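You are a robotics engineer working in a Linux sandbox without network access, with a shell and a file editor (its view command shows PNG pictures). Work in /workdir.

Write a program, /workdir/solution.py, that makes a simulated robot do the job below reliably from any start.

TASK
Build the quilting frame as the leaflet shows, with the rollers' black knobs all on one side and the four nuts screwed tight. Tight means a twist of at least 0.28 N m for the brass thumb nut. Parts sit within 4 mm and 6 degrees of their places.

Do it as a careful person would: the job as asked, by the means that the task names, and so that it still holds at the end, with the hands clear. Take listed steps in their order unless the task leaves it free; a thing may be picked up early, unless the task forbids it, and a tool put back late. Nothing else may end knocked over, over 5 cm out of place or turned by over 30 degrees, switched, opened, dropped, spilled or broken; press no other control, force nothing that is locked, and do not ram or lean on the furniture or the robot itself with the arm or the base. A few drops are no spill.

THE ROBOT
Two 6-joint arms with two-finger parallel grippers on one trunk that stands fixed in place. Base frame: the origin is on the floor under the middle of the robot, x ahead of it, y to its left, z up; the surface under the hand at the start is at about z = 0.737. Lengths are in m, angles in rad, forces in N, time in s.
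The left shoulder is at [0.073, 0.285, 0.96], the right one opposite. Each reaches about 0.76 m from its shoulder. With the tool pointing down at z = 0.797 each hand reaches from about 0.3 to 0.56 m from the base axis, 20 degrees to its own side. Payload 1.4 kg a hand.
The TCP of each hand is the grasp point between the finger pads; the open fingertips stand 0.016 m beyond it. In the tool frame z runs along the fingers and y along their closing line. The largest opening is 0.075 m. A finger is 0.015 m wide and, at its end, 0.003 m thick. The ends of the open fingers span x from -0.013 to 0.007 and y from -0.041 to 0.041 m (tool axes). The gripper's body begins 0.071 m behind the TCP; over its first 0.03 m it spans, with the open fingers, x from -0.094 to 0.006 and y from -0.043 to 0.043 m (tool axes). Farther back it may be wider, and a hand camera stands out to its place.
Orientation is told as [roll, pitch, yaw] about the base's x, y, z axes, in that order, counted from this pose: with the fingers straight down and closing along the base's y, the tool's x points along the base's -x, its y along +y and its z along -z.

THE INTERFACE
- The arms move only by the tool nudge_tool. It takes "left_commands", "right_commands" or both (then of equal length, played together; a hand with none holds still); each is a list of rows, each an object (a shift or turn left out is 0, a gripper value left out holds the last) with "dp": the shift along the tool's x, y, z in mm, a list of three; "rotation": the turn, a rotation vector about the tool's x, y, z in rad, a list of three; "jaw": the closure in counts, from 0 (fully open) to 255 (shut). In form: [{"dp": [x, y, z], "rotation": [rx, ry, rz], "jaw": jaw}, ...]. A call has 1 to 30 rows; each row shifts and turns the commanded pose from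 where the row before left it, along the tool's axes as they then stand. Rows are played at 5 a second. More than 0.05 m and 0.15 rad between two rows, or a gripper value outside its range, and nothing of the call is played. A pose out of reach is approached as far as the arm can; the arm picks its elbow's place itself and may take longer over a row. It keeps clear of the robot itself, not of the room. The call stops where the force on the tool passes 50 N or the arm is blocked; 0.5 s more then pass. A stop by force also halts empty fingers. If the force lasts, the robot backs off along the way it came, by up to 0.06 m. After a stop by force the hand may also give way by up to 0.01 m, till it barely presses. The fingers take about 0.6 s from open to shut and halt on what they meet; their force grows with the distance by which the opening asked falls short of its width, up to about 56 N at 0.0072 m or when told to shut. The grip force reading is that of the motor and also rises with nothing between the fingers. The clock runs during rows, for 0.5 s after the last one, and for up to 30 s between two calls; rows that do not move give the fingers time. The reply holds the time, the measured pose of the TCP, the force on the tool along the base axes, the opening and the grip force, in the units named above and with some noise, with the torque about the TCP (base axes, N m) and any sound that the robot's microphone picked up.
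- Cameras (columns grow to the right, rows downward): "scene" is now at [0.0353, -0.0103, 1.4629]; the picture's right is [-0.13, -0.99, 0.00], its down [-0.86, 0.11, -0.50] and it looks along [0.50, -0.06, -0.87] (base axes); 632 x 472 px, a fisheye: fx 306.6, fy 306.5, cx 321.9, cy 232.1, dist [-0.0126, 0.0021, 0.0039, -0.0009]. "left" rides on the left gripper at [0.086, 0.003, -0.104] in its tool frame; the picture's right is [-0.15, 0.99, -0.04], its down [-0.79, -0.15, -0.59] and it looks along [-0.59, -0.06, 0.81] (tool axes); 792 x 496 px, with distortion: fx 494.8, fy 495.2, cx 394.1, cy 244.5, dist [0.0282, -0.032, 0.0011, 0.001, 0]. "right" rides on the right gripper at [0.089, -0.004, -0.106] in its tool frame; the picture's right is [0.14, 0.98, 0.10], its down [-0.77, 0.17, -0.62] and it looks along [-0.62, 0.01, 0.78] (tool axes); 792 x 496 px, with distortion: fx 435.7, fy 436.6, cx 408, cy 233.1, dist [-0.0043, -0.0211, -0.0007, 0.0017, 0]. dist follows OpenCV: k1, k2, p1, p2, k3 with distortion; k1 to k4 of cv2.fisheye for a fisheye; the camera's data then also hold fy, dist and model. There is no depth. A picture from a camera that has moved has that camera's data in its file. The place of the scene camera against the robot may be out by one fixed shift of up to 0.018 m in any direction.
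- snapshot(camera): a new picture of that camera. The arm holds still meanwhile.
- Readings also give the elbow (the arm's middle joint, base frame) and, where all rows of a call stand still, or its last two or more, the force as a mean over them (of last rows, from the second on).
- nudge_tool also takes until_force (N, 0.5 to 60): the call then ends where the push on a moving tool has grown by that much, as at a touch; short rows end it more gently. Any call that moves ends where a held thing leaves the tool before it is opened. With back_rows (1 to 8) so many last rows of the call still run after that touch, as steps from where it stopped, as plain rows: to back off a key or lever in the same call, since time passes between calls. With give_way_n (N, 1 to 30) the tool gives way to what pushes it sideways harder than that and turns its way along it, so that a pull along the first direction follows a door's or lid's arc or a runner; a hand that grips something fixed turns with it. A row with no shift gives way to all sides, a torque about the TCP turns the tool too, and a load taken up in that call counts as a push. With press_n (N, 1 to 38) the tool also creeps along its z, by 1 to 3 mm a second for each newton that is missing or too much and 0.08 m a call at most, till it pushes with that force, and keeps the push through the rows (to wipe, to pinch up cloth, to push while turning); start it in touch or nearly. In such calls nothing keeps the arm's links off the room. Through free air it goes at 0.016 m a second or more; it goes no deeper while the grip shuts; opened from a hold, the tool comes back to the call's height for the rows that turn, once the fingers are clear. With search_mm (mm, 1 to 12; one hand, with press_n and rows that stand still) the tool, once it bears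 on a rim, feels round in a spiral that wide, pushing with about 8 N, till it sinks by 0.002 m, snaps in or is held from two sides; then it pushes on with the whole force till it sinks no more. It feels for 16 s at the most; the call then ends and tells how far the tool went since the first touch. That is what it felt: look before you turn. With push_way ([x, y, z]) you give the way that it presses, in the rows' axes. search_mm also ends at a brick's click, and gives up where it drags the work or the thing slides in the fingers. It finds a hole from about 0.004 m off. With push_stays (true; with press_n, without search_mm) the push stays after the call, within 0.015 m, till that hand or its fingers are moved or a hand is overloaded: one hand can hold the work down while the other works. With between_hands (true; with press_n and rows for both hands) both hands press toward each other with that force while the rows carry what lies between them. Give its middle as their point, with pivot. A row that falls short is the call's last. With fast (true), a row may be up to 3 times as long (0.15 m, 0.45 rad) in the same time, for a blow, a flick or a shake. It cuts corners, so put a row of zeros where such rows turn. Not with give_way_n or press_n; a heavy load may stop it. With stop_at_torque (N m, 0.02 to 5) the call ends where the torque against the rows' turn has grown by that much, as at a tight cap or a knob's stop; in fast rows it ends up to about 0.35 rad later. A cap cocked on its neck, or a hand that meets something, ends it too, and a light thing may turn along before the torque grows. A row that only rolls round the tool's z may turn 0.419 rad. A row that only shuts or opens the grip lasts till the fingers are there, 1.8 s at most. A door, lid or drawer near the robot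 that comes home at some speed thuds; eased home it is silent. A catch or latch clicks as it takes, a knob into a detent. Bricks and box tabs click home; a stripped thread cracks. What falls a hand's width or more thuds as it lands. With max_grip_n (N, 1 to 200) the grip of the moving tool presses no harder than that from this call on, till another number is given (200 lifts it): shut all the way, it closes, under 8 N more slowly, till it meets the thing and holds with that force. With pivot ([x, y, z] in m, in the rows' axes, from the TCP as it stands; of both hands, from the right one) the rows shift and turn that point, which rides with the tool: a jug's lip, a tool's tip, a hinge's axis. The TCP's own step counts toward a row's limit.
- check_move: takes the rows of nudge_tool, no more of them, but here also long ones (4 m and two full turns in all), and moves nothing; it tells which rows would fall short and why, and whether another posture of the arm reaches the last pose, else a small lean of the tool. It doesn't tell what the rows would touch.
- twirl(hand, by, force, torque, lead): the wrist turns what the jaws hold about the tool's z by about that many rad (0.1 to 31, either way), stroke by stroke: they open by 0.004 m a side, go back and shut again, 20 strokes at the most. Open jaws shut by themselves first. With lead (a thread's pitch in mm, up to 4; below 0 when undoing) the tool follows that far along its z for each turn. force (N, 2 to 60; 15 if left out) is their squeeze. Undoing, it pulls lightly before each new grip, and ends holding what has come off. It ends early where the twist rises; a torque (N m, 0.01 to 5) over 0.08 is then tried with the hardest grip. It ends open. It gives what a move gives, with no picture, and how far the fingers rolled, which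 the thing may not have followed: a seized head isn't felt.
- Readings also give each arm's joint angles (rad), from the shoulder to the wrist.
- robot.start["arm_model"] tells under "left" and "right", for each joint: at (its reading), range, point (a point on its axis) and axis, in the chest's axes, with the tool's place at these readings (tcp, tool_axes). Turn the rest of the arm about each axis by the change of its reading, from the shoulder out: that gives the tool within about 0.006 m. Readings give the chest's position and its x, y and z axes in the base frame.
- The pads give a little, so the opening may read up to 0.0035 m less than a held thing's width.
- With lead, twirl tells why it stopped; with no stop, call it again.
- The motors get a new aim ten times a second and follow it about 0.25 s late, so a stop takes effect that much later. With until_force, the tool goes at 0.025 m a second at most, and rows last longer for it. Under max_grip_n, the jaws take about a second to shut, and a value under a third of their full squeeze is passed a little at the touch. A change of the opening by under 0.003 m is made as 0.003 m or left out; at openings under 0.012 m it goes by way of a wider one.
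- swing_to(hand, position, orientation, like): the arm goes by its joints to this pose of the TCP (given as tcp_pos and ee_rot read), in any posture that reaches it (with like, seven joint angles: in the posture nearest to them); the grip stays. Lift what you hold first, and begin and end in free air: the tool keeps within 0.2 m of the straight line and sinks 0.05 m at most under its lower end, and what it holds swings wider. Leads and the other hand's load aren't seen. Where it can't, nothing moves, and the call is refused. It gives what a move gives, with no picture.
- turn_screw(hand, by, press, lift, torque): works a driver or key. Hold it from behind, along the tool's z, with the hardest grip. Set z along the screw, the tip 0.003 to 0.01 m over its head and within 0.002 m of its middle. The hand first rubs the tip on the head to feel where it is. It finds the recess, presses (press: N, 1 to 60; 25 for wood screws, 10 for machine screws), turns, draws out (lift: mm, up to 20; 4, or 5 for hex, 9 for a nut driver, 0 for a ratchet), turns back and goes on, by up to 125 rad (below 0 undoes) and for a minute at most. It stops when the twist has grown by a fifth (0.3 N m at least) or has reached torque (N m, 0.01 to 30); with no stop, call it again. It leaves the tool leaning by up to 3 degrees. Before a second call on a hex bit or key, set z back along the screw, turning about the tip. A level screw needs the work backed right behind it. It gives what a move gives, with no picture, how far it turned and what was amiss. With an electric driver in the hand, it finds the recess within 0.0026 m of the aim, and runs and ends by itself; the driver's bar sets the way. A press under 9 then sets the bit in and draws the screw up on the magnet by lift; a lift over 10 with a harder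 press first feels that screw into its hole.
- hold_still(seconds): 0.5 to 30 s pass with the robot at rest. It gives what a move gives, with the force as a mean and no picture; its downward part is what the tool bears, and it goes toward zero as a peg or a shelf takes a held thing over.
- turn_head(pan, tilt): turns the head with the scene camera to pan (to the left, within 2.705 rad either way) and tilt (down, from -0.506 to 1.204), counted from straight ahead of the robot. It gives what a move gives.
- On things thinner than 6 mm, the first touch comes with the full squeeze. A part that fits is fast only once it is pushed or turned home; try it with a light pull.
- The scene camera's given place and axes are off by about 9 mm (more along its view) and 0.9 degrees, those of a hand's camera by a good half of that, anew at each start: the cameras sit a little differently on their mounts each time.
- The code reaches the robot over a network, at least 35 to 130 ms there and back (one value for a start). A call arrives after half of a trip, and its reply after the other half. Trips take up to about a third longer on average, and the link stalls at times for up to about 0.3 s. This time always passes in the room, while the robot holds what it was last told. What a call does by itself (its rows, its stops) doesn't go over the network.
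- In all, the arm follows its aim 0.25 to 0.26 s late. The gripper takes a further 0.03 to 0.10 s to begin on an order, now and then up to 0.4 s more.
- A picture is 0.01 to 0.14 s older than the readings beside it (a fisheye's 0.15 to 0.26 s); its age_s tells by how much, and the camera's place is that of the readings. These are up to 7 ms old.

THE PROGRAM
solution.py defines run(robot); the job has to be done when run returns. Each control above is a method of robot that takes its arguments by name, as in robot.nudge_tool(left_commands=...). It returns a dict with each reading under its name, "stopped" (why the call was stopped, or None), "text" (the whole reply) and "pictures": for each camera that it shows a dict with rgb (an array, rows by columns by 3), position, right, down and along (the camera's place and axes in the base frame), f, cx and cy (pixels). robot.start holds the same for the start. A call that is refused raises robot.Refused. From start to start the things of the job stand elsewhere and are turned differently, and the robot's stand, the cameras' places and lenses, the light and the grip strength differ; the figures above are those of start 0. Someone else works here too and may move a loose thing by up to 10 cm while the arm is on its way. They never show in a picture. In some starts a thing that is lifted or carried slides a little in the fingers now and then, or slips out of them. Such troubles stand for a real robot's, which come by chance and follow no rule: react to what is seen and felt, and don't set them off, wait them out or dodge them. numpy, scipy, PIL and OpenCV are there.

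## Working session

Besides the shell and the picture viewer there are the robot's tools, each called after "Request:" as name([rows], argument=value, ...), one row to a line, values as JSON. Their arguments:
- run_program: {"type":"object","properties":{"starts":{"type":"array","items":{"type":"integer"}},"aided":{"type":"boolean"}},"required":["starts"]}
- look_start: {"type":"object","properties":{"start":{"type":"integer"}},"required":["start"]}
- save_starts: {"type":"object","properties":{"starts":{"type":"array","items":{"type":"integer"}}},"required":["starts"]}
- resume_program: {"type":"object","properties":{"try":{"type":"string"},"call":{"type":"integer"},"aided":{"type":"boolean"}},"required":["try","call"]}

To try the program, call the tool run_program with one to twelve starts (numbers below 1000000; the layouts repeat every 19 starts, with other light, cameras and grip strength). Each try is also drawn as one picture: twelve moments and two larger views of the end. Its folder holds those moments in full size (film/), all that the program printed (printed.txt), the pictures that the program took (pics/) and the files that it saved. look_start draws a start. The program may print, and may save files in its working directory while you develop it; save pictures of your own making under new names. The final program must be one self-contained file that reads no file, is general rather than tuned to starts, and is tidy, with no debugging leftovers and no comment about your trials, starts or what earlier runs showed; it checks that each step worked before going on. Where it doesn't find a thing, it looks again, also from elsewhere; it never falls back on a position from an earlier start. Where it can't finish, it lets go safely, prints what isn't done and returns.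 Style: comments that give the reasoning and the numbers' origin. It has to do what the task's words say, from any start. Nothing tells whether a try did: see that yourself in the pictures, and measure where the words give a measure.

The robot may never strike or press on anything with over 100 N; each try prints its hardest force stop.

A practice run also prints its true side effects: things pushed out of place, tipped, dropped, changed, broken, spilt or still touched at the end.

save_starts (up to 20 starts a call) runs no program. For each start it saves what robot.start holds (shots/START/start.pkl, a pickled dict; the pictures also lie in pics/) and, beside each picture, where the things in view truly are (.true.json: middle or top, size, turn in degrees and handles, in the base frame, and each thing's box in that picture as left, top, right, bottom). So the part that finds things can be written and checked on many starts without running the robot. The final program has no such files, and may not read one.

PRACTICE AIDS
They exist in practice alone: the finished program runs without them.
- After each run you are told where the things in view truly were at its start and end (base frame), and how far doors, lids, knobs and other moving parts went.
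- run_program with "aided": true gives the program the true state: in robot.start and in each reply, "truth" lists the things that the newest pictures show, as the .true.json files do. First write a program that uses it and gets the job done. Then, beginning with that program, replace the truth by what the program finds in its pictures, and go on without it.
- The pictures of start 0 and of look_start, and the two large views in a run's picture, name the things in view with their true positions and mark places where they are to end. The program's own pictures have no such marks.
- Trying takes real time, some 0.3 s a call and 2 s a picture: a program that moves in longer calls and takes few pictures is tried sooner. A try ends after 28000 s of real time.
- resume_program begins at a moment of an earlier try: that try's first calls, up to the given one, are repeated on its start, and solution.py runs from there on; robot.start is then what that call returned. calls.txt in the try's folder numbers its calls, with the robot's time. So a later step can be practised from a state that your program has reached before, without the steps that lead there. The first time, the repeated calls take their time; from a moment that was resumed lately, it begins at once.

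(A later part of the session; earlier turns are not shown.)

```bash
cd /workdir && sed -n 361,709p src/g_job.py
```

```text
                    self.seek([kind], 1 if self.loose(kind) else 3, swing, proof=proof, tumbled=[kind])
                else:
                    self.finder.parts(self.view(spot, swing=swing), proof, [kind])

    def confirm(self, part, seek):
        """Raise unless a part showed in the last picture, or does from elsewhere within seek of
        where it is believed; it then counts as missing."""
        if part.match < GOOD_MATCH:
            self.view(part.pose[:3, 3], {self.world.base: SHOVE, part: seek}, swing=.4)
        if part.match < GOOD_MATCH - .05 and part.seen > 8:
            self.world.forget(part)
            raise Trouble(f'a {part.kind} is not where it was expected')

    # --- taking and putting
    def choose(self, place):
        """Which part to take how, and where to: its place, or a spot for a change of grip.
        Empty if there is no way."""
        w, planner = self.world, self.planner
        goal = w.where(place)[:3, 3]
        parts = sorted(self.loose(place.kind), key=lambda b: norm(b.pose[:3, 3] - goal))
        if not parts:
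            raise Trouble(f'no {place.kind} is to be seen')
        self.stand_back()
        best = (np.inf,)
        for part in parts:
            # A part that lies farther off is better kept for a place nearer to it.
            detour = 4 * (norm(part.pose[:3, 3] - goal) - norm(parts[0].pose[:3, 3] - goal))
            plan = planner.transfer(part, place, best[0] - detour) if best[0] > .5 else None
            if plan:
                best = (plan[0] + detour, *plan[1:], place, part)
        for part in parts:
            if best[0] > 2:
                plan = planner.relay(part, place, self.relay_spots(part, place), best[0] - 1)
                best = (*plan, part) if plan else best
        return best[1:]

    def relay_spots(self, part, place):
        """Where a part can wait for a new grip: a leg in a free socket, a keeper bar on the rollers,
        anything on the mat.  What lies on a wrong face is also tipped over by a quarter turn."""
        w, spots = self.world, []
        upward = abs(part.pose[2, 2]) if part.kind == 'keeper' else 1 if part.kind == 'roller' else part.pose[2, 2]
        roll = np.arccos(round(.7 * upward))
        if part.kind == 'leg':
            spots += [Place('leg', w.base, p.relative, p.entry) for p in self.places[3::-1] if not p.part and p is not place]
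        if part.kind == 'keeper':
            height = LEG_BODY + RAIL_HEIGHT - NOTCH_DEPTH + (AXLE + ROLLER_DIAMETER + KEEPER_HEIGHT) / 2
            spots.append(Place('keeper', w.base, flat([0, 0, height * MM])))
        ways = [] if part.kind == 'leg' and not roll else [(roll, 0)]
        if roll and part.kind != 'leg':
            ways.insert(0, (roll - np.pi / 2, SHORT_OF_FLAT[part.kind][int(roll > 2)] * DEG))
        arms = [min(w.arms, key=lambda arm: norm(arm.foot - M[:2, 3])) for M in (part.pose, w.where(place))]
        for way in ways:
            spots += itertools.islice(self.planner.free_spots(part, arms[:1] if way[1] else arms, *way), 24 if roll else 10)
        return spots

    def shove(self, part):
        """Slide a part to where it can be gripped; False if that cannot be done."""
        w, plan = self.world, self.planner.shove(part)
        if not plan:
            return False
        _, arm, M, shift, notch = plan
        print('TAKE shove', part.kind, plan[0], arm.name, np.arccos(-M[2, 2]) / DEG, shift * 1000, notch)
        relative = inverse(part.pose) @ M
        arm.jaws(0, 12)
        self.approach(part, arm, relative, (.012, .004))
        arm.settle(shifted(part.pose @ relative, notch * .004 * EZ), PADS, (2, 2, 1.5, 40, 40, 40), tries=3)
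        for goal in (part.pose @ relative, shifted(part.pose @ relative, shift)):
            arm.move(goal, .005, -4 * EZ if notch else None)
        w.put(part, part.parent, shifted(part.pose, shift), SHOVE)
        w.forget(part)  # it may have turned or stayed behind
        self.rise(arm, .04)
        self.finder.parts(self.view(part.pose[:3, 3]))
        return True

    def approach(self, part, arm, relative, heights):
        """Come down on a pose on a part by way of some heights, looking before each."""
        w = self.world
        self.travel(arm, shifted(part.pose @ relative, .04 * EZ))
        for height in heights:
            before = part.pose
            picture = w.look(arm, {w.base: SHOVE, part: TUMBLE})
            if part.match < GOOD_MATCH - .05 and part.seen > 8:
                w.forget(part)
                raise Trouble(f'a {part.kind} is no longer where it was')
            if height == heights[0]:
                self.finder.review(picture, part)
            if norm(difference(part.pose, before) * [1, 1, 1, .02, .02, .06]) > .008:
                raise Trouble(f'a {part.kind} has moved')
            goal = shifted(part.pose @ relative, height * EZ)
            if self.planner.hand_gap(arm, arm.q, part.pose @ relative, arm.opening, (part,), wary=False) < -.002:
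                raise Trouble(f'there is less room round a {part.kind} than it seemed')
            arm.move(goal, .007)
            if height == heights[0]:
                self.line_up(arm, goal)

    @staticmethod
    def line_up(arm, goal):
        """Before the fingertips go down beside a part: one that lands on it can flick it away."""
        if norm(arm.settle(goal, PADS, (1.6, 1.6, 3, 50, 50, 50), tries=4)[:3]) > .007:
            raise Trouble(f'the {arm.name} hand does not get where it should')

    def take(self, part, arm, grip):
        w = self.world
        arm.jaws(grip.opening)
        self.approach(part, arm, grip.relative, (.016, .004))
        side = 1 if grip.opening - grip.width < .012 else 1.6
        miss = arm.settle(part.pose @ grip.relative, PADS, (side, side, 1, 25, 25, 25), tries=4)
        if norm(miss[:3]) > .005:
            raise Trouble(f'the hand does not get to a {part.kind}')
        # Shut gently first, so that the part is centred and not flicked away.
        arm.jaws(0, 12)
        arm.jaws(0)
        if not -.004 < arm.opening - grip.width < .002:
            arm.jaws(grip.opening)
            w.forget(part)
            raise Trouble(f'the grip missed a {part.kind}')
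        w.refresh()
        w.put(part, arm, self.squared(arm, part, grip), np.array([.8, .4, .8, 8 + 500 * grip.askew, 14, 8]) * 1e-3)
        arm.held, self.grip = part, grip
        self.rise(arm, .025 + (STUD * w.mm if part.pose[2, 3] > w.base.pose[2, 3] + .06 else 0), .005)
        self.check_grip(arm)

    @staticmethod
    def squared(arm, part, grip):
        """A part's pose once the pads have centred it and turned it square to themselves."""
        relative, planned = inverse(arm.pose) @ part.pose, inverse(grip.relative)
        relative = turned(relative, np.cross(relative[:3, :3] @ grip.relative[:3, 1], EY), 0 * EZ)
        relative[1, 3] = planned[1, 3]
        return arm.pose @ relative

    def check_grip(self, arm, loaded=False, suspects=None):
        """See how the part sits in the fingers now."""
        if arm.opening < self.grip.width / 2:
            raise Trouble(f'a {arm.held.kind} slipped out of the fingers')
        self.world.loosen(arm.held, SLIP / 12)
        for camera in filter(None, (self.watcher, arm)):
            slips = {} if self.watcher and camera is arm else {arm.held: SLIP}
            self.world.look(camera, {**slips, **(suspects or {})}, loaded and camera is arm)

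    def put(self, arm, place):
        """Bring the held part over its place, lower it in, let go and see how it sits."""
        w, part = self.world, arm.held
        symmetry = self.planner.best_turn(arm, place, self.grip.opening)
        if symmetry is None:
            raise Trouble(f'a {part.kind} cannot be put down with this grip')
        work = Lowering(w, arm, place, symmetry, functools.partial(self.check_grip, arm))
        self.travel(arm, work.above(work.entry + .016))
        if place.entry and part.kind == 'leg':
            self.watcher = self.watch(arm)
        self.check_grip(arm, suspects={w.base: SHOVE})
        if not place.entry:
            work.lower()
        elif sum((b.match - .4) * b.seen for b in w.family(w.base)) < -3:
            raise Trouble('the base is no longer where it was')
        elif not work.insert():
            self.rise(arm, work.entry + .012 - work.height(), .004)
            raise Trouble(f'a {part.kind} does not go in')
        self.let_go(arm, place, symmetry)

    def let_go(self, arm, place, S):
        w, part = self.world, arm.held
        arm.follow([arm.q], 0 * EZ)  # takes the load off
        arm.jaws(self.grip.opening)
        arm.held = None
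        w.loosen(w.base, spread(1, 0, 0, .4))
        deviations = spread(.6, 1.5, .7, 2 * (part.kind == 'leg')) if place.entry else spread(2, .5, 0, 2)
        w.put(part, place.parent, w.where(place.landing) @ S, deviations)
        if place.landing is not place:  # out from under the part, which lies on the lower finger
            arm.move(shifted(arm.pose, -.03 * arm.pose[:3, 2]), .005)
        self.rise(arm, .035)
        w.look(arm, {w.base: SHOVE, part: TUMBLE})
        self.confirm(part, TUMBLE)
        if place.entry and not self.adopt(part, place):
            raise Trouble(f'a {part.kind} does not sit right')

    def adopt(self, part, place):
        """Whether a part sits in a place; the seat then tells its pose better than a picture does."""
        M = min(self.planner.goals(place), key=lambda M: norm(difference(part.pose, M)))
        if part.kind == 'nut':  # it may be anywhere down its thread
            M = shifted(M, np.clip((part.pose - M)[2, 3], -THREAD * MM, 0) * EZ)
        axis = 0 if part.kind == 'roller' else 2
        print('      sits', difference(part.pose, M) * 1000, part.match) if norm((part.pose - M)[:3, 3]) < .03 else 0
        if norm((part.pose - M)[:3, 3]) > .0028 or norm((part.pose - M)[:3, axis]) > 2.5 * DEG:
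            return False
        self.world.put(part, place.parent, M, spread(.35, .8 if part.kind == 'nut' else .1, .05, 2 * (part.kind == 'leg')))
        place.part = part
        return True

    # --- the steps
    def fill(self, place):
        for _ in range(5):
            if not self.holder():
                self.search(place.kind)
            if arm := self.holder():
                self.put(arm, self.fitting(arm, [place]) or self.fitting(arm, self.relay_spots(arm.held, place)) or place)
            elif any(self.adopt(part, place) for part in self.loose(place.kind)):
                return
            elif plan := self.choose(place):
                arm, grip, target, part = plan
                print('TAKE', part.kind, self.places.index(place), arm.name, target is place, np.arccos(-(part.pose @ grip.relative)[2, 2]) / DEG, grip.width)
                self.take(part, arm, grip)
                self.put(arm, target)
            elif not any(self.shove(part) for part in self.loose(place.kind)):
                for part in self.loose(place.kind):  # perhaps they lie otherwise than it seemed
                    self.finder.review(self.view(part.pose[:3, 3], {part: TUMBLE}), part)
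                raise Trouble(f'there is no way to get a {place.kind} to its place')
            if place.part:
                return
        raise Trouble(f'a {place.kind} does not get to its place')

    def holder(self):
        return next((arm for arm in self.world.arms if arm.held), None)

    def fitting(self, arm, places):
        """The first of some places at which a hand can put down what it holds."""
        return next((p for p in places if self.planner.best_turn(arm, p, self.grip.opening) is not None), None)

    def screw(self, place, firmly):
        w, nut = self.world, place.part
        for arm in w.arms:
            if norm(arm.pose[:3, 3] - nut.pose[:3, 3]) > .1:
                self.park(arm)
        work = Screwing(w, self.planner, place)
        print('SCREW', work.arm.name, np.array([work.tilt, work.first, work.last]) / DEG, work.gap())
        work.arm.jaws(NUT_OPENING)
        self.travel(work.arm, shifted(work.hold(work.yaw), .02 * EZ))
        w.look(work.arm, {w.base: SHOVE})
        if nut.match < GOOD_MATCH - .1:
            place.part = None
            self.confirm(nut, spread(0, 4, 0, 0))
            place.part = nut
            self.travel(work.arm, shifted(work.hold(work.yaw), .02 * EZ))
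            work.arm.jaws(NUT_OPENING)
        self.line_up(work.arm, shifted(work.hold(work.yaw), .018 * EZ))
        work.arm.move(work.hold(work.yaw), .005)
        if work.gap() > .6 * MM:
            work.run_down()
        if firmly:
            work.make_tight()
        self.rise(work.arm, .035)
        w.loosen(w.base, spread(1, 0, 0, .5))  # a firm twist can turn it a little
        w.look(work.arm, {w.base: SHOVE})

    def fit(self, place, firmly=False):
        if not place.part:
            self.fill(place)
        if place.kind == 'nut' and not place.tight:
            self.screw(place, firmly)

    def prepare(self):
        """A rail that no grip could take straight to its place is first laid ready, while no leg
        stands in the hand's way."""
        w, planner = self.world, self.planner
        places = [place for place in self.places if place.kind == 'rail']
        self.empty_hands()
        for _ in range(5):
            self.search('rail')
            self.stand_back()
            before = w.save()
            for leg, socket in zip(w.known('leg'), self.places):
                w.put(leg, w.base, w.where(socket), np.zeros(6))
            rails = [rail for rail in w.known('rail') if not any(planner.transfer(rail, place) for place in places)]
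            w.restore(before)
            self.stand_back()
            for rail in rails:
                place = places[int(apply(inverse(w.base.pose), rail.pose[:3, 3])[1] < .1)]
                plan = planner.relay(rail, place, self.relay_spots(rail, place), np.inf)
                if plan:
                    print('TAKE early', plan[0], plan[1].name, np.arccos(-(rail.pose @ plan[2].relative)[2, 2]) / DEG, plan[2].width)
                    self.take(rail, *plan[1:3])
                    self.put(plan[1], plan[3])
                if plan or self.shove(rail):
                    break
            else:
                return

    def recover(self):
        """After trouble: note what has fallen, get the hands clear, and see where the base is."""
        w = self.world
        for arm in w.arms:
            if arm.held and arm.opening < self.grip.width / 2:
                w.forget(arm.held)
                arm.held = None
            if not arm.held and arm.value('grip_force') > 5:  # it stopped while it gripped something
                arm.jaws(arm.opening + .014)
            w.refresh()
            for _ in range(2):
                if self.planner.hand_gap(arm, arm.q, arm.pose, arm.opening, load=arm.held) < .01:
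                    self.rise(arm, .035, .005)
        self.overview({w.base: spread(40, 0, 0, 8)})

    def persist(self, step, *arguments):
        """Try a step till it works, eight times at the most."""
        for attempt in itertools.count():
            try:
                if attempt and self.world.known():
                    self.recover()
                return step(*arguments)
            except Trouble as trouble:
                if attempt == 7:
                    raise
                print(f'Trying again, as {trouble}.')

    def build(self):
        """The nuts get their firm twist last, when no loose part is left for the base to turn against."""
        self.persist(self.survey)
        try:
            self.persist(self.prepare)
        except Trouble as trouble:
            print(f'Going on with a rail not laid ready, as {trouble}.')
            self.persist(self.recover)
            self.persist(self.empty_hands)
        for place in self.places:
            self.persist(self.fit, place)
        for place in self.places[-4:]:
            self.persist(self.fit, place, True)

    def empty_hands(self):
        """Lay down what a hand still holds."""
        w, arm = self.world, self.holder()
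        if arm:
            place = next(place for place in self.places if place.kind == arm.held.kind and not place.part)
            spot = self.fitting(arm, self.relay_spots(arm.held, place)[::-1])
            with contextlib.suppress(Trouble):
                if spot:
                    self.put(arm, spot)
        if arm and arm.held:  # no spot suits its grip: straight down onto whatever is there
            while self.planner.hand_gap(arm, arm.q, arm.pose, arm.opening, load=arm.held) > .006:
                arm.move(shifted(arm.pose, -.006 * EZ))
                w.refresh()
            arm.jaws(self.grip.opening)
            w.put(arm.held, w.board, arm.held.pose, SHOVE)
            arm.held = None
            self.rise(arm, .04)


def run(robot):
    builder = Builder(robot)
    try:
        builder.build()
    except Trouble as trouble:
        print(f'Giving up, as {trouble}.')
    try:
        builder.persist(builder.empty_hands)
        builder.persist(builder.stand_back)
    except Trouble as trouble:
        print(f'The hands may not be clear of the work, as {trouble}.')
    left = [f'{place.kind} {"tight" if place.part else "in place"}' for place in builder.places if not place.done]
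    print('Not done: ' + ', '.join(left) + '.' if left else 'The frame is built and its four nuts are tight.')
```

```bash
cd /workdir && cat src/d_world.py
```

```text
# ------------------------------------------------------------------------------------------
# The estimate of the scene
# ------------------------------------------------------------------------------------------
KIT = dict(board=1, base=1, leg=4, rail=2, roller=3, keeper=2, nut=4)
# A part in its place shows about 0.8 of its edges, one a few mm off 0.65, a wrong place 0.25.
GOOD_MATCH, CLEAR_MATCH = .55, .76


def spread(shift, height, tilt, yaw):
    """Standard deviations of a pose from mm and degrees."""
    return np.array([shift * MM, shift * MM, height * MM, tilt * DEG, tilt * DEG, yaw * DEG])


# How far a part is sought that may have slid between the pads, along the mat, or onto something.
SLIP = np.array([5 * MM, .7 * MM, 5 * MM, 1.5 * DEG, 6 * DEG, 1.5 * DEG])
SHOVE, TUMBLE = spread(8, 0, 0, 4), spread(7, 7, 6, 4)


def root_of(covariance):
    """L with L L' = covariance, leaving out the directions that are fixed."""
    values, vectors = np.linalg.eigh(covariance)
    free = values > 1e-13
    return vectors[:, free] * np.sqrt(values[free])


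class World:
    """Kalman filter over the kit's scale, the head camera's error, both arms' errors and every
    part's pose."""
    SCALE, HEAD = 0, slice(1, 7)

    def __init__(self, link):
        self.link, self.rng = link, np.random.default_rng(0)
        n = len(ARM_ERRORS)
        self.arms = [Arm(link, name, slice(7 + i * n, 7 + (i + 1) * n))
                     for i, name in enumerate(('left', 'right'))]
        kinds = [kind for kind, count in KIT.items() for _ in range(count)]
        first = 7 + 2 * n
        self.bodies = [Body(kind, slice(first + 6 * i, first + 6 * i + 6)) for i, kind in enumerate(kinds)]
        self.board, self.base = self.bodies[:2]
        self.scale, self.head = .965, np.zeros(6)
        self.P = np.diag(np.r_[.03, spread(9, 13, .7, .7), ARM_ERRORS, ARM_ERRORS,
                               np.zeros(6 * len(kinds))] ** 2)

    # --- book-keeping
    @property
    def mm(self):
        """One millimetre of the kit's drawing, in metres."""
        return self.scale * MM

    def known(self, kind=None):
        return [b for b in self.bodies if b.relative is not None and kind in (None, b.kind)]

    def missing(self, kind):
        return [b for b in self.bodies if b.relative is None and b.kind == kind]

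    def on(self, parent, relative):
        """Pose in the base frame of a pose on a part, whose lengths go with the kit's scale."""
        if parent is None:
            return relative
        factor = 1 if isinstance(parent, Arm) else self.scale
        return parent.pose @ pose(relative[:3, :3], relative[:3, 3] * factor)

    def other(self, arm):
        return self.arms[arm is self.arms[0]]

    def where(self, place):
        """A place's pose, moved along with the parts that it rests on."""
        offsets = [(s.part.relative - s.relative)[:3, 3] * [1, 1, 0] for s in place.supports if s.part]
        return self.on(place.parent, shifted(place.relative, np.mean(offsets or [0 * EZ], 0)))

    def floors(self, points):
        """The height of the table, the board or the base under each point."""
        heights = np.full(len(points), self.board.pose[2, 3] - BOARD_SIZE[2] * self.mm)
        for body, size in ((self.board, BOARD_SIZE), (self.base, BASE_SIZE)):
            if body.relative is not None:
                inside = abs(apply(inverse(body.pose), points)) < np.array(size) * self.mm / 2
                heights[inside[:, 0] & inside[:, 1]] = body.pose[2, 3]
        return heights

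    def rest(self, kind, M):
        """M lowered or raised till a part there rests on what is under most of it."""
        points = apply(M, SKINS[kind] * self.scale)
        return shifted(M, EZ * (np.median(self.floors(points)) - points[:, 2].min()))

    def refresh(self):
        for arm in self.arms:
            arm.pose = arm.fingers.pose = arm.true_pose(arm.q)
        for body in self.known():
            body.pose, body.scale = self.on(body.parent, body.relative), self.scale

    def put(self, body, parent, M, deviations):
        """Believe that a body is at M, carried by parent; deviations are in the parent's axes."""
        self.refresh()
        relative = M if parent is None else inverse(parent.pose) @ M
        factor = self.scale if isinstance(parent, Body) else 1
        self.forget(body)
        body.parent, body.relative = parent, pose(relative[:3, :3], relative[:3, 3] / factor)
        self.loosen(body, deviations)
        self.refresh()

    def forget(self, body):
        body.parent = body.relative = None
        self.P[body.slot, :] = self.P[:, body.slot] = 0

    def loosen(self, body, deviations):
        self.P[body.slot, body.slot] += np.diag(np.square(deviations))

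    def change(self, x):
        self.scale += x[self.SCALE]
        self.head = self.head + x[self.HEAD]
        for arm in self.arms:
            arm.errors = arm.errors + x[arm.slot]
        for body in self.known():
            body.relative = nudged(body.relative, x[body.slot])
        self.refresh()

    def save(self):
        return (self.scale, self.head, self.P.copy(), [a.errors for a in self.arms],
                [(b.parent, b.relative, b.marks) for b in self.bodies])

    def restore(self, saved):
        self.scale, self.head, P, errors, beliefs = saved
        self.P = P.copy()
        for arm, e in zip(self.arms, errors):
            arm.errors = e
        for body, belief in zip(self.bodies, beliefs):
            body.parent, body.relative, body.marks = belief
        self.refresh()

    # --- how the state moves what a picture shows
    def twist(self, thing):
        """Twist of an arm's or a body's origin for each state."""
        J = np.zeros((6, len(self.P)))
        if isinstance(thing, Arm):
            J[:, thing.slot] = thing.error_jacobian()
            return J
        axes = np.eye(3)
        if thing.parent is not None:
            axes, r = thing.parent.pose[:3, :3], thing.pose[:3, 3] - thing.parent.pose[:3, 3]
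            J = lever(r) @ self.twist(thing.parent)
            if isinstance(thing.parent, Body):
                J[:3, self.SCALE] += r / self.scale
        if thing.slot:
            J[:, thing.slot] = lever(np.zeros(3), axes)
        return J

    def aim_camera(self, picture):
        """Set a picture's true pose; returns its twist for each state."""
        arm = picture.arm
        if arm is None:
            picture.pose = picture.read @ nudged(np.eye(4), self.head)
            J = np.zeros((6, len(self.P)))
            J[:, self.HEAD] = lever(np.zeros(3), picture.read[:3, :3])
            return J
        picture.pose = arm.pose @ nudged(arm.camera, arm.errors[CAMERA])
        J = lever(picture.pose[:3, 3] - arm.pose[:3, 3]) @ self.twist(arm)
        J[:, arm.slot][:, CAMERA] = lever(np.zeros(3), arm.pose[:3, :3])
        return J

    def scenery(self, picture):
        """All that can show in a picture; the arms are rough blocks that only hide things."""
        bodies = self.known() + [DECK_SCREEN]
        for arm in self.arms:
            if arm is picture.arm or arm.held:
                bodies.append(arm.fingers)
            if arm is picture.arm:
                continue
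            joints = arm.chain(arm.q)[1]
            hand = Body('robot', solids=[box([-40, 0, -140 if arm.held else -90], [120, 140, 220], UNKNOWN),
                                         box([60, 0, -115], [100, 50, 50], UNKNOWN)])
            hand.pose = arm.pose
            bodies.append(hand)
            for a, b in zip(joints[1:4], joints[2:5]):
                limb = Body('robot', solids=[box([0, 0, 0], [norm(b - a) / MM + 90, 100, 100], UNKNOWN)])
                limb.pose = pose(Rotation.align_vectors([b - a], [EX])[0].as_matrix(), (a + b) / 2)
                bodies.append(limb)
        return bodies

    def predict(self, picture, scenery, wanted):
        """The edges of the wanted bodies, and their pixel shifts for each state."""
        camera = self.aim_camera(picture)
        edges = Edges(picture, scenery, wanted)
        motion = np.zeros((len(edges.body), 2, len(self.P)))
        for i in np.unique(edges.body):
            body, k = scenery[i], edges.body == i
            r, slope = edges.points[k] - body.pose[:3, 3], edges.slope[k]
            relative = self.twist(body) - lever(body.pose[:3, 3] - picture.pose[:3, 3]) @ camera
            motion[k] = np.concatenate([slope, np.cross(r[:, None], slope)], 2) @ relative
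            if body.slot:
                motion[k, :, self.SCALE] += np.einsum('nij,nj->ni', slope, r) / self.scale
        return edges, motion

    def fit(self, picture, scenery, wanted, attempt=0):
        """One Kalman update from the edges of the wanted bodies; sets their marks."""
        L = root_of(self.P)
        z = np.zeros(L.shape[1])  # the change so far, in units of the prior's spread
        for body in wanted:
            body.marks = 0.0, 0.0, 0.0
        for stage in ('wide', 'rough', 'fine')[0 if attempt else 1:]:
            edges, motion = self.predict(picture, scenery, wanted)
            if len(motion) < 8:
                self.change(-L @ z)
                return
            if stage == 'wide':
                step = edges.search(picture, motion @ L, self.rng, signed=attempt % 2)
            else:
                A = np.einsum('ni,nij->nj', edges.normals, motion) @ L
                sigmas = np.array([4, 3, 2.5, 2, 1.5] if stage == 'rough' else [2, 1.5, 1.2, 1.2])
                sigmas = sigmas * (.6 if picture.fisheye else 1)
                offsets, weights = edges.candidates(picture, int(2.5 * sigmas[0]) + 1)
                step = np.zeros(len(z))
                for i, sigma in enumerate(sigmas):
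                    found, belief = nearest_edges(offsets, weights, A @ step, sigma)
                    if stage == 'fine' and i >= 2:
                        belief = belief * self.judge(scenery, edges, belief)
                    # Neighbouring points share their errors, so none counts as better than 2 px.
                    w = belief / max(sigma, 2.0) ** 2
                    information = A.T @ (A * w[:, None]) + np.eye(len(z))
                    step = np.linalg.solve(information, A.T @ (w * found) - z)
            z = z + step
            self.change(L @ step)
        self.P = L @ np.linalg.solve(information, L.T)
        self.aim_camera(picture)

    @staticmethod
    def judge(scenery, edges, belief):
        """Rate each body by the share of its edges found, and say which points to trust.  A bar
        that is off lengthwise still shows its long edges, so its worst direction counts too."""
        trusted = np.zeros(len(belief), bool)
        for i in np.unique(edges.body):
            body, k = scenery[i], edges.body == i
            strength = edges.strength[k]
            ways = np.einsum('ni,nij->nj', edges.normals[k], edges.slope[k]) @ body.pose[:3, :3]
            weight = strength[:, None] * ways ** 2 / (ways ** 2).sum(1, keepdims=True)
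            share = belief[k] @ strength / strength.sum()
            worst = ((belief[k] @ weight + 2 * share) / (weight.sum(0) + 2)).min()
            # A nearly right shape still finds 45 % of its faint edges and 70 % of its clear ones.
            body.marks = (share + 2 * worst) / 3, strength.sum(), (belief[k] - .45 - .25 * strength).sum()
            trusted[k] = body.match > GOOD_MATCH - .1
        return trusted

    def fit_best(self, picture, scenery, wanted, tries):
        """Fit from where the bodies are believed to be; unless that is convincing, also from
        wide searches.  Leaves the best fit, or no change if none is any good; returns its match."""
        before, best = self.save(), None
        for attempt in range(tries + 1):
            self.restore(before)
            self.fit(picture, scenery, wanted, attempt)
            seen = sum(b.seen for b in wanted)
            score = sum(b.match * b.seen for b in wanted) / (seen + 1)
            if best is None or score > best[0]:
                best = score, self.save(), [b.marks for b in wanted]
            if best[0] > CLEAR_MATCH or seen == 0:
                break
        self.restore(best[1] if best[0] > GOOD_MATCH - .12 else before)
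        for body, marks in zip(wanted, best[2]):
            body.marks = marks
        return best[0]

    # --- looking
    def snapshot(self, arm=None):
        name = arm.name if arm else 'scene'
        picture = Picture(self.link.call('snapshot', camera=name)['pictures'][name], arm)
        if arm:
            arm.read(picture.read)
            arm.fingers.solids = finger_shapes(arm.opening)
        self.refresh()
        self.aim_camera(picture)
        return picture

    def doubt(self, body):
        """Roughly how far a body's ends may be from where they are believed, in m."""
        variance = np.diag(self.P)[body.slot]
        return np.sqrt(variance[:3].sum() + .06 ** 2 * variance[3:].sum())

    def age(self, arm, loaded):
        """Between pictures half of an arm's remainder fades and a new share comes in; a larger
        one if the hand presses on something, which bends the arm by a millimetre or two."""
        k = np.arange(len(self.P))[arm.slot][REMAINDER]
        arm.errors = arm.errors.copy()
        arm.errors[REMAINDER] /= 2
        self.P[k, :] /= 2
        self.P[:, k] /= 2
        self.P[k, k] += ARM_ERRORS[REMAINDER] ** 2 * (6 if loaded else .75) + arm.errors[REMAINDER] ** 2
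        self.refresh()

    def family(self, body):
        return [b for b in self.known() if body in (b, b.parent)]

    def absorb(self, picture, suspects=None, loaded=False):
        """Update everything from a picture.  The camera is fixed first, on what is well known,
        then each doubtful part is sought by itself.  suspects: for parts that may have slipped
        or been moved, how far to seek them unless they show clearly where they were."""
        scenery, arm, suspects = self.scenery(picture), picture.arm, suspects or {}
        if arm:
            self.age(arm, loaded)
            match = self.fit_best(picture, scenery, [arm.fingers], 0 if arm.calibrated else 8)
            arm.calibrated |= match > GOOD_MATCH
        else:
            self.P[self.HEAD, self.HEAD] += np.diag(spread(.5, .5, .1, .1) ** 2)
        groups = [self.family(b) for b in self.known()[1:] if b in suspects or self.doubt(b) > 3 * MM]
        steady = [b for b in self.known() if not any(b in group for group in groups)]
        self.fit_best(picture, scenery, steady, 3)
        for group in groups:
            before = self.save()
            match = self.fit_best(picture, scenery, group, 3)
            if group[0] in suspects and match < CLEAR_MATCH:
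                stayed = self.save()
                self.restore(before)
                self.loosen(group[0], suspects[group[0]])
                if self.fit_best(picture, scenery, group, 8) < max(match + .13, GOOD_MATCH):
                    self.restore(stayed)
        self.aim_camera(picture)

    def look(self, arm=None, suspects=None, loaded=False):
        picture = self.snapshot(arm)
        self.absorb(picture, suspects, loaded)
        return picture
```

```bash
cd /workdir && cat src/a_geom.py | sed -n 1,313p
```

```text
"""Builds the table frame for mini quilts: legs, rails, rollers, keeper bars, thumb nuts.

The arms' readings are centimetres and degrees off, while the parts fit with about a millimetre
of play.  So every picture is matched against a model of the kit, and one Kalman filter keeps
the parts' poses together with the errors of the arms and cameras.  The last millimetre of each
fit is found by touch, and each step is checked in a picture before the next begins.
"""
import contextlib
import functools
import itertools
import operator

import cv2
import numpy as np
from scipy.ndimage import gaussian_filter1d
from scipy.spatial import ConvexHull
from scipy.spatial.transform import Rotation

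# ------------------------------------------------------------------------------------------
# Poses
# ------------------------------------------------------------------------------------------
MM = 0.001
DEG = np.pi / 180
EX, EY, EZ = np.eye(3)
DOWN = np.diag([-1.0, 1.0, -1.0])  # the tool's axes at roll = pitch = yaw = 0
norm = np.linalg.norm
by_cost = operator.itemgetter(0)   # options are tuples that begin with their cost


def unit(v):
    return np.asarray(v, float) / (norm(v) + 1e-12)


def turn(vector):
    """Rotation matrix of a rotation vector."""
    return cv2.Rodrigues(np.array(vector, float))[0]


def turn_of(R):
    """Rotation vector of a rotation matrix."""
    return Rotation.from_matrix(R[:3, :3]).as_rotvec()


def pose(R=None, p=None):
    M = np.eye(4)
    if R is not None:
        M[:3, :3] = R
    if p is not None:
        M[:3, 3] = p
    return M


def inverse(M):
    return pose(M[:3, :3].T, -M[:3, :3].T @ M[:3, 3])


def apply(M, points):
    return np.asarray(points) @ M[:3, :3].T + M[:3, 3]


def shifted(M, d):
    return pose(M[:3, :3], M[:3, 3] + d)


def turned(M, vector, about):
    """M turned about a point, both given in M's parent frame."""
    R = turn(vector)
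    return pose(R, about - R @ about) @ M


def nudged(M, twist):
    """M shifted by twist[:3] and turned by twist[3:] about its own origin."""
    return pose(turn(twist[3:]) @ M[:3, :3], M[:3, 3] + twist[:3])


def difference(A, B):
    """The twist that nudges B into A."""
    return np.r_[A[:3, 3] - B[:3, 3], turn_of(A[:3, :3] @ B[:3, :3].T)]


def flat(p, yaw=0.0):
    return pose(turn(EZ * yaw), p)


def yaw_of(M):
    return np.arctan2(M[1, 0], M[0, 0])


def tool_pose(p, yaw=0.0, tilt=0.0, lean=0.0):
    """Tool pose: tilt swings the fingers away from the camera's side, lean along the jaws."""
    return pose(turn(EZ * yaw) @ turn(-EY * tilt) @ turn(EX * lean) @ DOWN, p)


def lever(r, R=np.eye(3)):
    """6 x 6 map from a twist in the axes R to the twist of a point r away, in base axes."""
    M = np.zeros((6, 6))
    M[:3, :3] = M[3:, 3:] = R
    M[:3, 3:] = np.array([[0, r[2], -r[1]], [-r[2], 0, r[0]], [r[1], -r[0], 0]]) @ R
    return M


# ------------------------------------------------------------------------------------------
# Shapes
# ------------------------------------------------------------------------------------------
MAT, TABLE, DARK, LIGHT, BRASS, STEEL, CLOTH, BLACK, HOLE, FINGER, UNKNOWN = range(11)
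# Warmth log(R/B) and lightness log(G) of each material's upper face, counted from the blue
# mat.  Only their steps across an edge are used, which colour cast and exposure don't change.
TONES = np.array([[0, 0], [.55, .8], [.6, .1], [.67, .65], [1.15, .55], [.22, .8], [.34, .65],
                  [.27, -.35], [.72, -1.0], [.28, -.45], [0, 0]])
SIDE_SHADE = 0.6  # how much lower the lightness of an upright face is
# log(R/G), log(G/B) and log(G), again counted from the mat: medians over many pictures.
COLOURS = {MAT: (0, 0, 0), DARK: (.38, .35, 0), LIGHT: (.31, .47, .5), BRASS: (.33, .8, .2),
           CLOTH: (.14, .23, .75), FINGER: (.15, .2, -.5)}

# The kit in mm, measured from pictures, at its largest size; the filter finds each kit's scale.
BASE_SIZE, BASE_X = (200, 316, 20), 35
SOCKET_X, SOCKET_Y, SOCKET = 75, 132, 16.8
LEG_SIDE, LEG_BODY, TENON, STUD = 24, 70, 16, 47.7
BAR_LENGTH, BAR_WIDTH, RAIL_HEIGHT, KEEPER_HEIGHT = 184, 20, 24, 12
NOTCH_PITCH, NOTCH_WIDTH, NOTCH_DEPTH = 42, 13.3, 12.4
ROLLER_BODY, ROLLER_DIAMETER, AXLE, KNOB = 242, 24.1, 11.8, 28
NUT_DIAMETER, NUT_HEIGHT, NUT_HEAD = 27, 14, 9.5
NUT_ENTRY, PITCH = 4, 1.25  # how far a nut slips over its stud before the M8 thread takes
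THREAD = STUD - NUT_ENTRY - RAIL_HEIGHT - KEEPER_HEIGHT  # how far it then has to be turned down
ROUNDING = .8  # the radius of the wooden parts' edges
BOARD_SIZE = 320, 860, 10
RACK_Y, RACK_PITCH, RACK_HEIGHT = -395.5, 70, 20
CRADLE_X, CRADLE_Y, CRADLE_PITCH, CRADLE_AXIS = -4.7, 335.5, 60, 18


class Solid:
    """A convex piece of a body, with sample points along its edges."""

    def __init__(self, corners, material, points, tangents, axis=None):
        planes = ConvexHull(corners).equations
        self.planes = planes[np.unique(planes.round(6), axis=0, return_index=True)[1]]
        self.corners, self.material = corners, material
        self.points, self.tangents = points, tangents
        self.axis = axis  # of a cylinder
        self.middle = (corners.max(0) + corners.min(0)) / 2
        self.half = (corners.max(0) - corners.min(0)) / 2

    def insets(self, eye):
        """How far from the samples the edges show, as those of wooden blocks are rounded off."""
        if self.axis is not None or self.material not in (DARK, LIGHT):
            return 0 * self.points
        outward = np.sign(self.points - self.middle) * (abs(self.tangents) < .5)
        grazing = np.cross(self.tangents, self.points - eye) * outward
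        grazing /= norm(grazing, axis=1, keepdims=True) + 1e-12
        outline = abs(grazing.sum(1, keepdims=True)) > 1
        return ROUNDING * MM * outward * (np.where(outline, abs(grazing), np.sqrt(.5)) - 1)


def fractions(length):
    """Where to sample an edge; short edges get denser samples, as they fix a part lengthwise."""
    n = int(np.clip(1.6 * np.sqrt(length / MM), 2, 40))
    return np.arange(1, n + 1)[:, None] / (n + 1)


def block(corners, material):
    """A solid with a box's eight corners (mm), listed like binary numbers."""
    corners = np.array(corners, float) * MM
    points, tangents = [], []
    for i, bit in itertools.product(range(8), (1, 2, 4)):
        if not i & bit:
            along = corners[i + bit] - corners[i]
            points.append(corners[i] + fractions(norm(along)) * along)
            tangents.append(np.tile(unit(along), (len(points[-1]), 1)))
    return Solid(corners, material, np.vstack(points), np.vstack(tangents))


def box(middle, size, material):
    signs = np.array(list(itertools.product((-.5, .5), repeat=3)))
    return block(np.add(middle, signs * size), material)


def rod(middle, axis, length, diameter, material):
    E, angles = np.eye(3), np.arange(20) * np.pi / 10
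    radial = np.outer(np.cos(angles), E[axis - 2]) + np.outer(np.sin(angles), E[axis - 1])
    rims = np.vstack([middle + radial * diameter / 2 + E[axis] * length * k for k in (-.5, .5)])
    tangents = np.tile(np.cross(E[axis], radial), (2, 1))
    return Solid(rims * MM, material, rims * MM, tangents, axis)


def teeth(length, pitch, gap):
    """Middle and length of the four teeth that three notches leave of a bar."""
    ends = [-length / 2, *(k * pitch + s * gap for k in (-1, 0, 1) for s in (-.5, .5)), length / 2]
    return [((a + b) / 2, b - a) for a, b in zip(ends[::2], ends[1::2])]


def bores(height):
    """Holes are drawn as dark plugs that stand a hair proud."""
    return [rod([x, 0, 0], 2, height + .02, 9.6, HOLE) for x in (-SOCKET_X, SOCKET_X)]


def kit_shapes():
    """Origins: board and base on their top, a leg at its shoulder, the others in the middle."""
    length, width, thick = BOARD_SIZE
    board = [box([0, 0, -thick / 2 - .1], [length, width, thick - .2], UNKNOWN),
             box([0, 0, -.5], [length - 6, width - 6, 1], MAT),
             box([0, 0, -.6], [length, width, 1], TABLE),
             box([0, RACK_Y, RACK_HEIGHT / 2], [260, 36, RACK_HEIGHT], LIGHT)]
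    for x in (CRADLE_X - SOCKET_Y, CRADLE_X + SOCKET_Y):
        board.append(box([x, CRADLE_Y, 6], [12, 164, 12], LIGHT))
        board += [box([x, CRADLE_Y + y, 18], [12, size, 12], LIGHT)
                  for y, size in teeth(164, CRADLE_PITCH, 13)]
    base = [box([0, 0, -BASE_SIZE[2] / 2], BASE_SIZE, DARK)]
    base += [box([i * SOCKET_X, j * SOCKET_Y, -1], [SOCKET, SOCKET, 2.02], HOLE)
             for i in (-1, 1) for j in (-1, 1)]
    leg = [box([0, 0, LEG_BODY / 2], [LEG_SIDE, LEG_SIDE, LEG_BODY], LIGHT),
           box([0, 0, -TENON / 2], [TENON] * 3, LIGHT),
           rod([0, 0, LEG_BODY + STUD / 2], 2, STUD, 7.2, STEEL)]
    rail = [box([0, 0, -NOTCH_DEPTH / 2], [BAR_LENGTH, BAR_WIDTH, RAIL_HEIGHT - NOTCH_DEPTH], LIGHT)]
    rail += [box([x, 0, (RAIL_HEIGHT - NOTCH_DEPTH) / 2], [size, BAR_WIDTH, NOTCH_DEPTH], LIGHT)
             for x, size in teeth(BAR_LENGTH, NOTCH_PITCH, NOTCH_WIDTH)]
    keeper = [box([0, 0, 0], [BAR_LENGTH, BAR_WIDTH, KEEPER_HEIGHT], DARK)]
    roller = [rod([0, 0, 0], 0, 220, ROLLER_DIAMETER, CLOTH), rod([0, 0, 0], 0, ROLLER_BODY, 22.5, LIGHT),
              rod([-1, 0, 0], 0, 290, AXLE, LIGHT), rod([149.5, 0, 0], 0, 12, KNOB, BLACK)]
    nut = [rod([0, 0, (NUT_HEIGHT - NUT_HEAD) / 2], 2, NUT_HEAD, NUT_DIAMETER, BRASS),
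           rod([0, 0, -NUT_HEAD / 2], 2, NUT_HEIGHT - NUT_HEAD, 16, BRASS),
           rod([0, 0, 0], 2, NUT_HEIGHT + .02, 8.4, HOLE)]
    return dict(board=board, base=base, leg=leg, rail=rail + bores(RAIL_HEIGHT),
                keeper=keeper + bores(KEEPER_HEIGHT), roller=roller, nut=nut)


SHAPES = kit_shapes()

# A finger's sections in the tool frame (mm), measured from its outline in the hand pictures:
# z, the heel's x, how far the heel lies behind the pad's plane, and the thickness.  The edge
# toward the camera is straight, at FINGER_FRONT.
FINGER_SECTIONS = [(16, -3, 0, 2.6), (-10.6, -28.8, .7, 7.4), (-45, -61, 3, 22.5), (-54, -94, 3, 24.5)]
FINGER_FRONT, FINGER_TIP = 7, 16
PADS = np.array([2.5, 0, 12]) * MM  # the middle of the pads' ends


def finger_shapes(opening):
    solids, half = [], opening / MM / 2
    for side in (-1, 1):
        for i, pair in enumerate(zip(FINGER_SECTIONS, FINGER_SECTIONS[1:])):
            corners = [[x, side * (half + y), z] for z, heel, recess, thick in pair
                       for x, inner in ((heel, recess), (FINGER_FRONT, 0)) for y in (inner, thick)]
            solids.append(block(corners, FINGER if i < 2 else UNKNOWN))
    return solids + [box([-43, 0, -88], [102, 2 * half + 56, 50], UNKNOWN)]


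class Body:
    """A rigid thing.  Its pose is kept relative to what carries it: board, base or hand."""

    def __init__(self, kind, slot=None, solids=None):
        self.kind, self.slot = kind, slot
        self.solids = SHAPES[kind] if solids is None else solids
        corners = np.vstack([s.corners for s in self.solids])
        self.bounds = (corners.max(0) + corners.min(0)) / 2, np.ptp(corners, axis=0) / 2
        self.parent, self.relative = None, None  # None while its place is unknown
        self.pose, self.scale = np.eye(4), 1.0   # in the base frame; kept by World.refresh
        self.marks = 0.0, 0.0, 0.0

    # From the last picture: the share of its edges that were found, how many clear edge points
    # should have shown, and how many more were found than a wrong shape would find.
    match = property(lambda self: self.marks[0])
    seen = property(lambda self: self.marks[1])
    evidence = property(lambda self: self.marks[2])

    def samples(self, eye, finest):
        """Edge points, with cylinders' outlines, their tangents, insets and solids' numbers.
        Holes that span less than the angle finest are left out."""
        eye, pieces = apply(inverse(self.pose), eye) / self.scale, []
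        for i, solid in enumerate(self.solids):
            if solid.material == HOLE and 2 * solid.half[0] < finest * norm(eye - solid.middle):
                continue
            pieces.append((solid.points, solid.tangents, solid.insets(eye), [i] * len(solid.points)))
            if solid.axis is not None:
                axis, radius = np.eye(3)[solid.axis], solid.half[solid.axis - 1]
                length = 2 * solid.half[solid.axis]
                toward = (eye - solid.middle) * (1 - axis)
                sine = min(radius / (norm(toward) + 1e-9), .99)
                across = np.cross(axis, unit(toward)) * np.sqrt(1 - sine ** 2)
                line = solid.middle + (fractions(length) - .5) * length * axis
                pieces += [(line + radius * (unit(toward) * sine + side * across), 0 * line + axis,
                            0 * line, [i] * len(line)) for side in (-1, 1)]
        points, tangents, insets, owner = (np.concatenate(column) for column in zip(*pieces))
        R = self.pose[:3, :3]
        return apply(self.pose, points * self.scale), tangents @ R.T, insets @ R.T, owner


# The plate under the arms; and with 15 mm added all round, as what it may hide from a camera.
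DECK = box([0, 0, 822], [330, 880, 56], UNKNOWN)
DECK_SCREEN = Body('robot', solids=[box(DECK.middle / MM, 2 * (DECK.half / MM + 15), UNKNOWN)])


def cast(bodies, eye, rays):
    """First hit of each ray: depth, owner (100 * body + solid), material and normal."""
    n, rays = len(rays), np.asarray(rays)
    depth, owner = np.full(n, 9.0), np.full(n, -1)
    material, normal = np.full(n, TABLE), np.tile(EZ, (n, 1))
    for b, body in enumerate(bodies):
        start = apply(inverse(body.pose), eye) / body.scale
        ways = rays @ body.pose[:3, :3] / body.scale + 1e-12
        corners = np.vstack([s.corners for s in body.solids])
        t0, t1 = (corners.min(0) - start) / ways, (corners.max(0) - start) / ways
        near = np.flatnonzero(np.minimum(t0, t1).max(1) <= np.maximum(t0, t1).min(1))
        for i, solid in enumerate(body.solids if len(near) else ()):
            slope = ways[near] @ solid.planes[:, :3].T + 1e-15
            t = -(solid.planes[:, :3] @ start + solid.planes[:, 3]) / slope
            entries = np.where(slope < 0, t, -9)
            entry = entries.max(1)
            hit = (entry <= np.where(slope > 0, t, 9).min(1)) & (entry > 0) & (entry < depth[near])
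            k = near[hit]
            depth[k], owner[k], material[k] = entry[hit], 100 * b + i, solid.material
            normal[k] = solid.planes[entries[hit].argmax(1), :3] @ body.pose[:3, :3].T
    return depth, owner, material, normal
```

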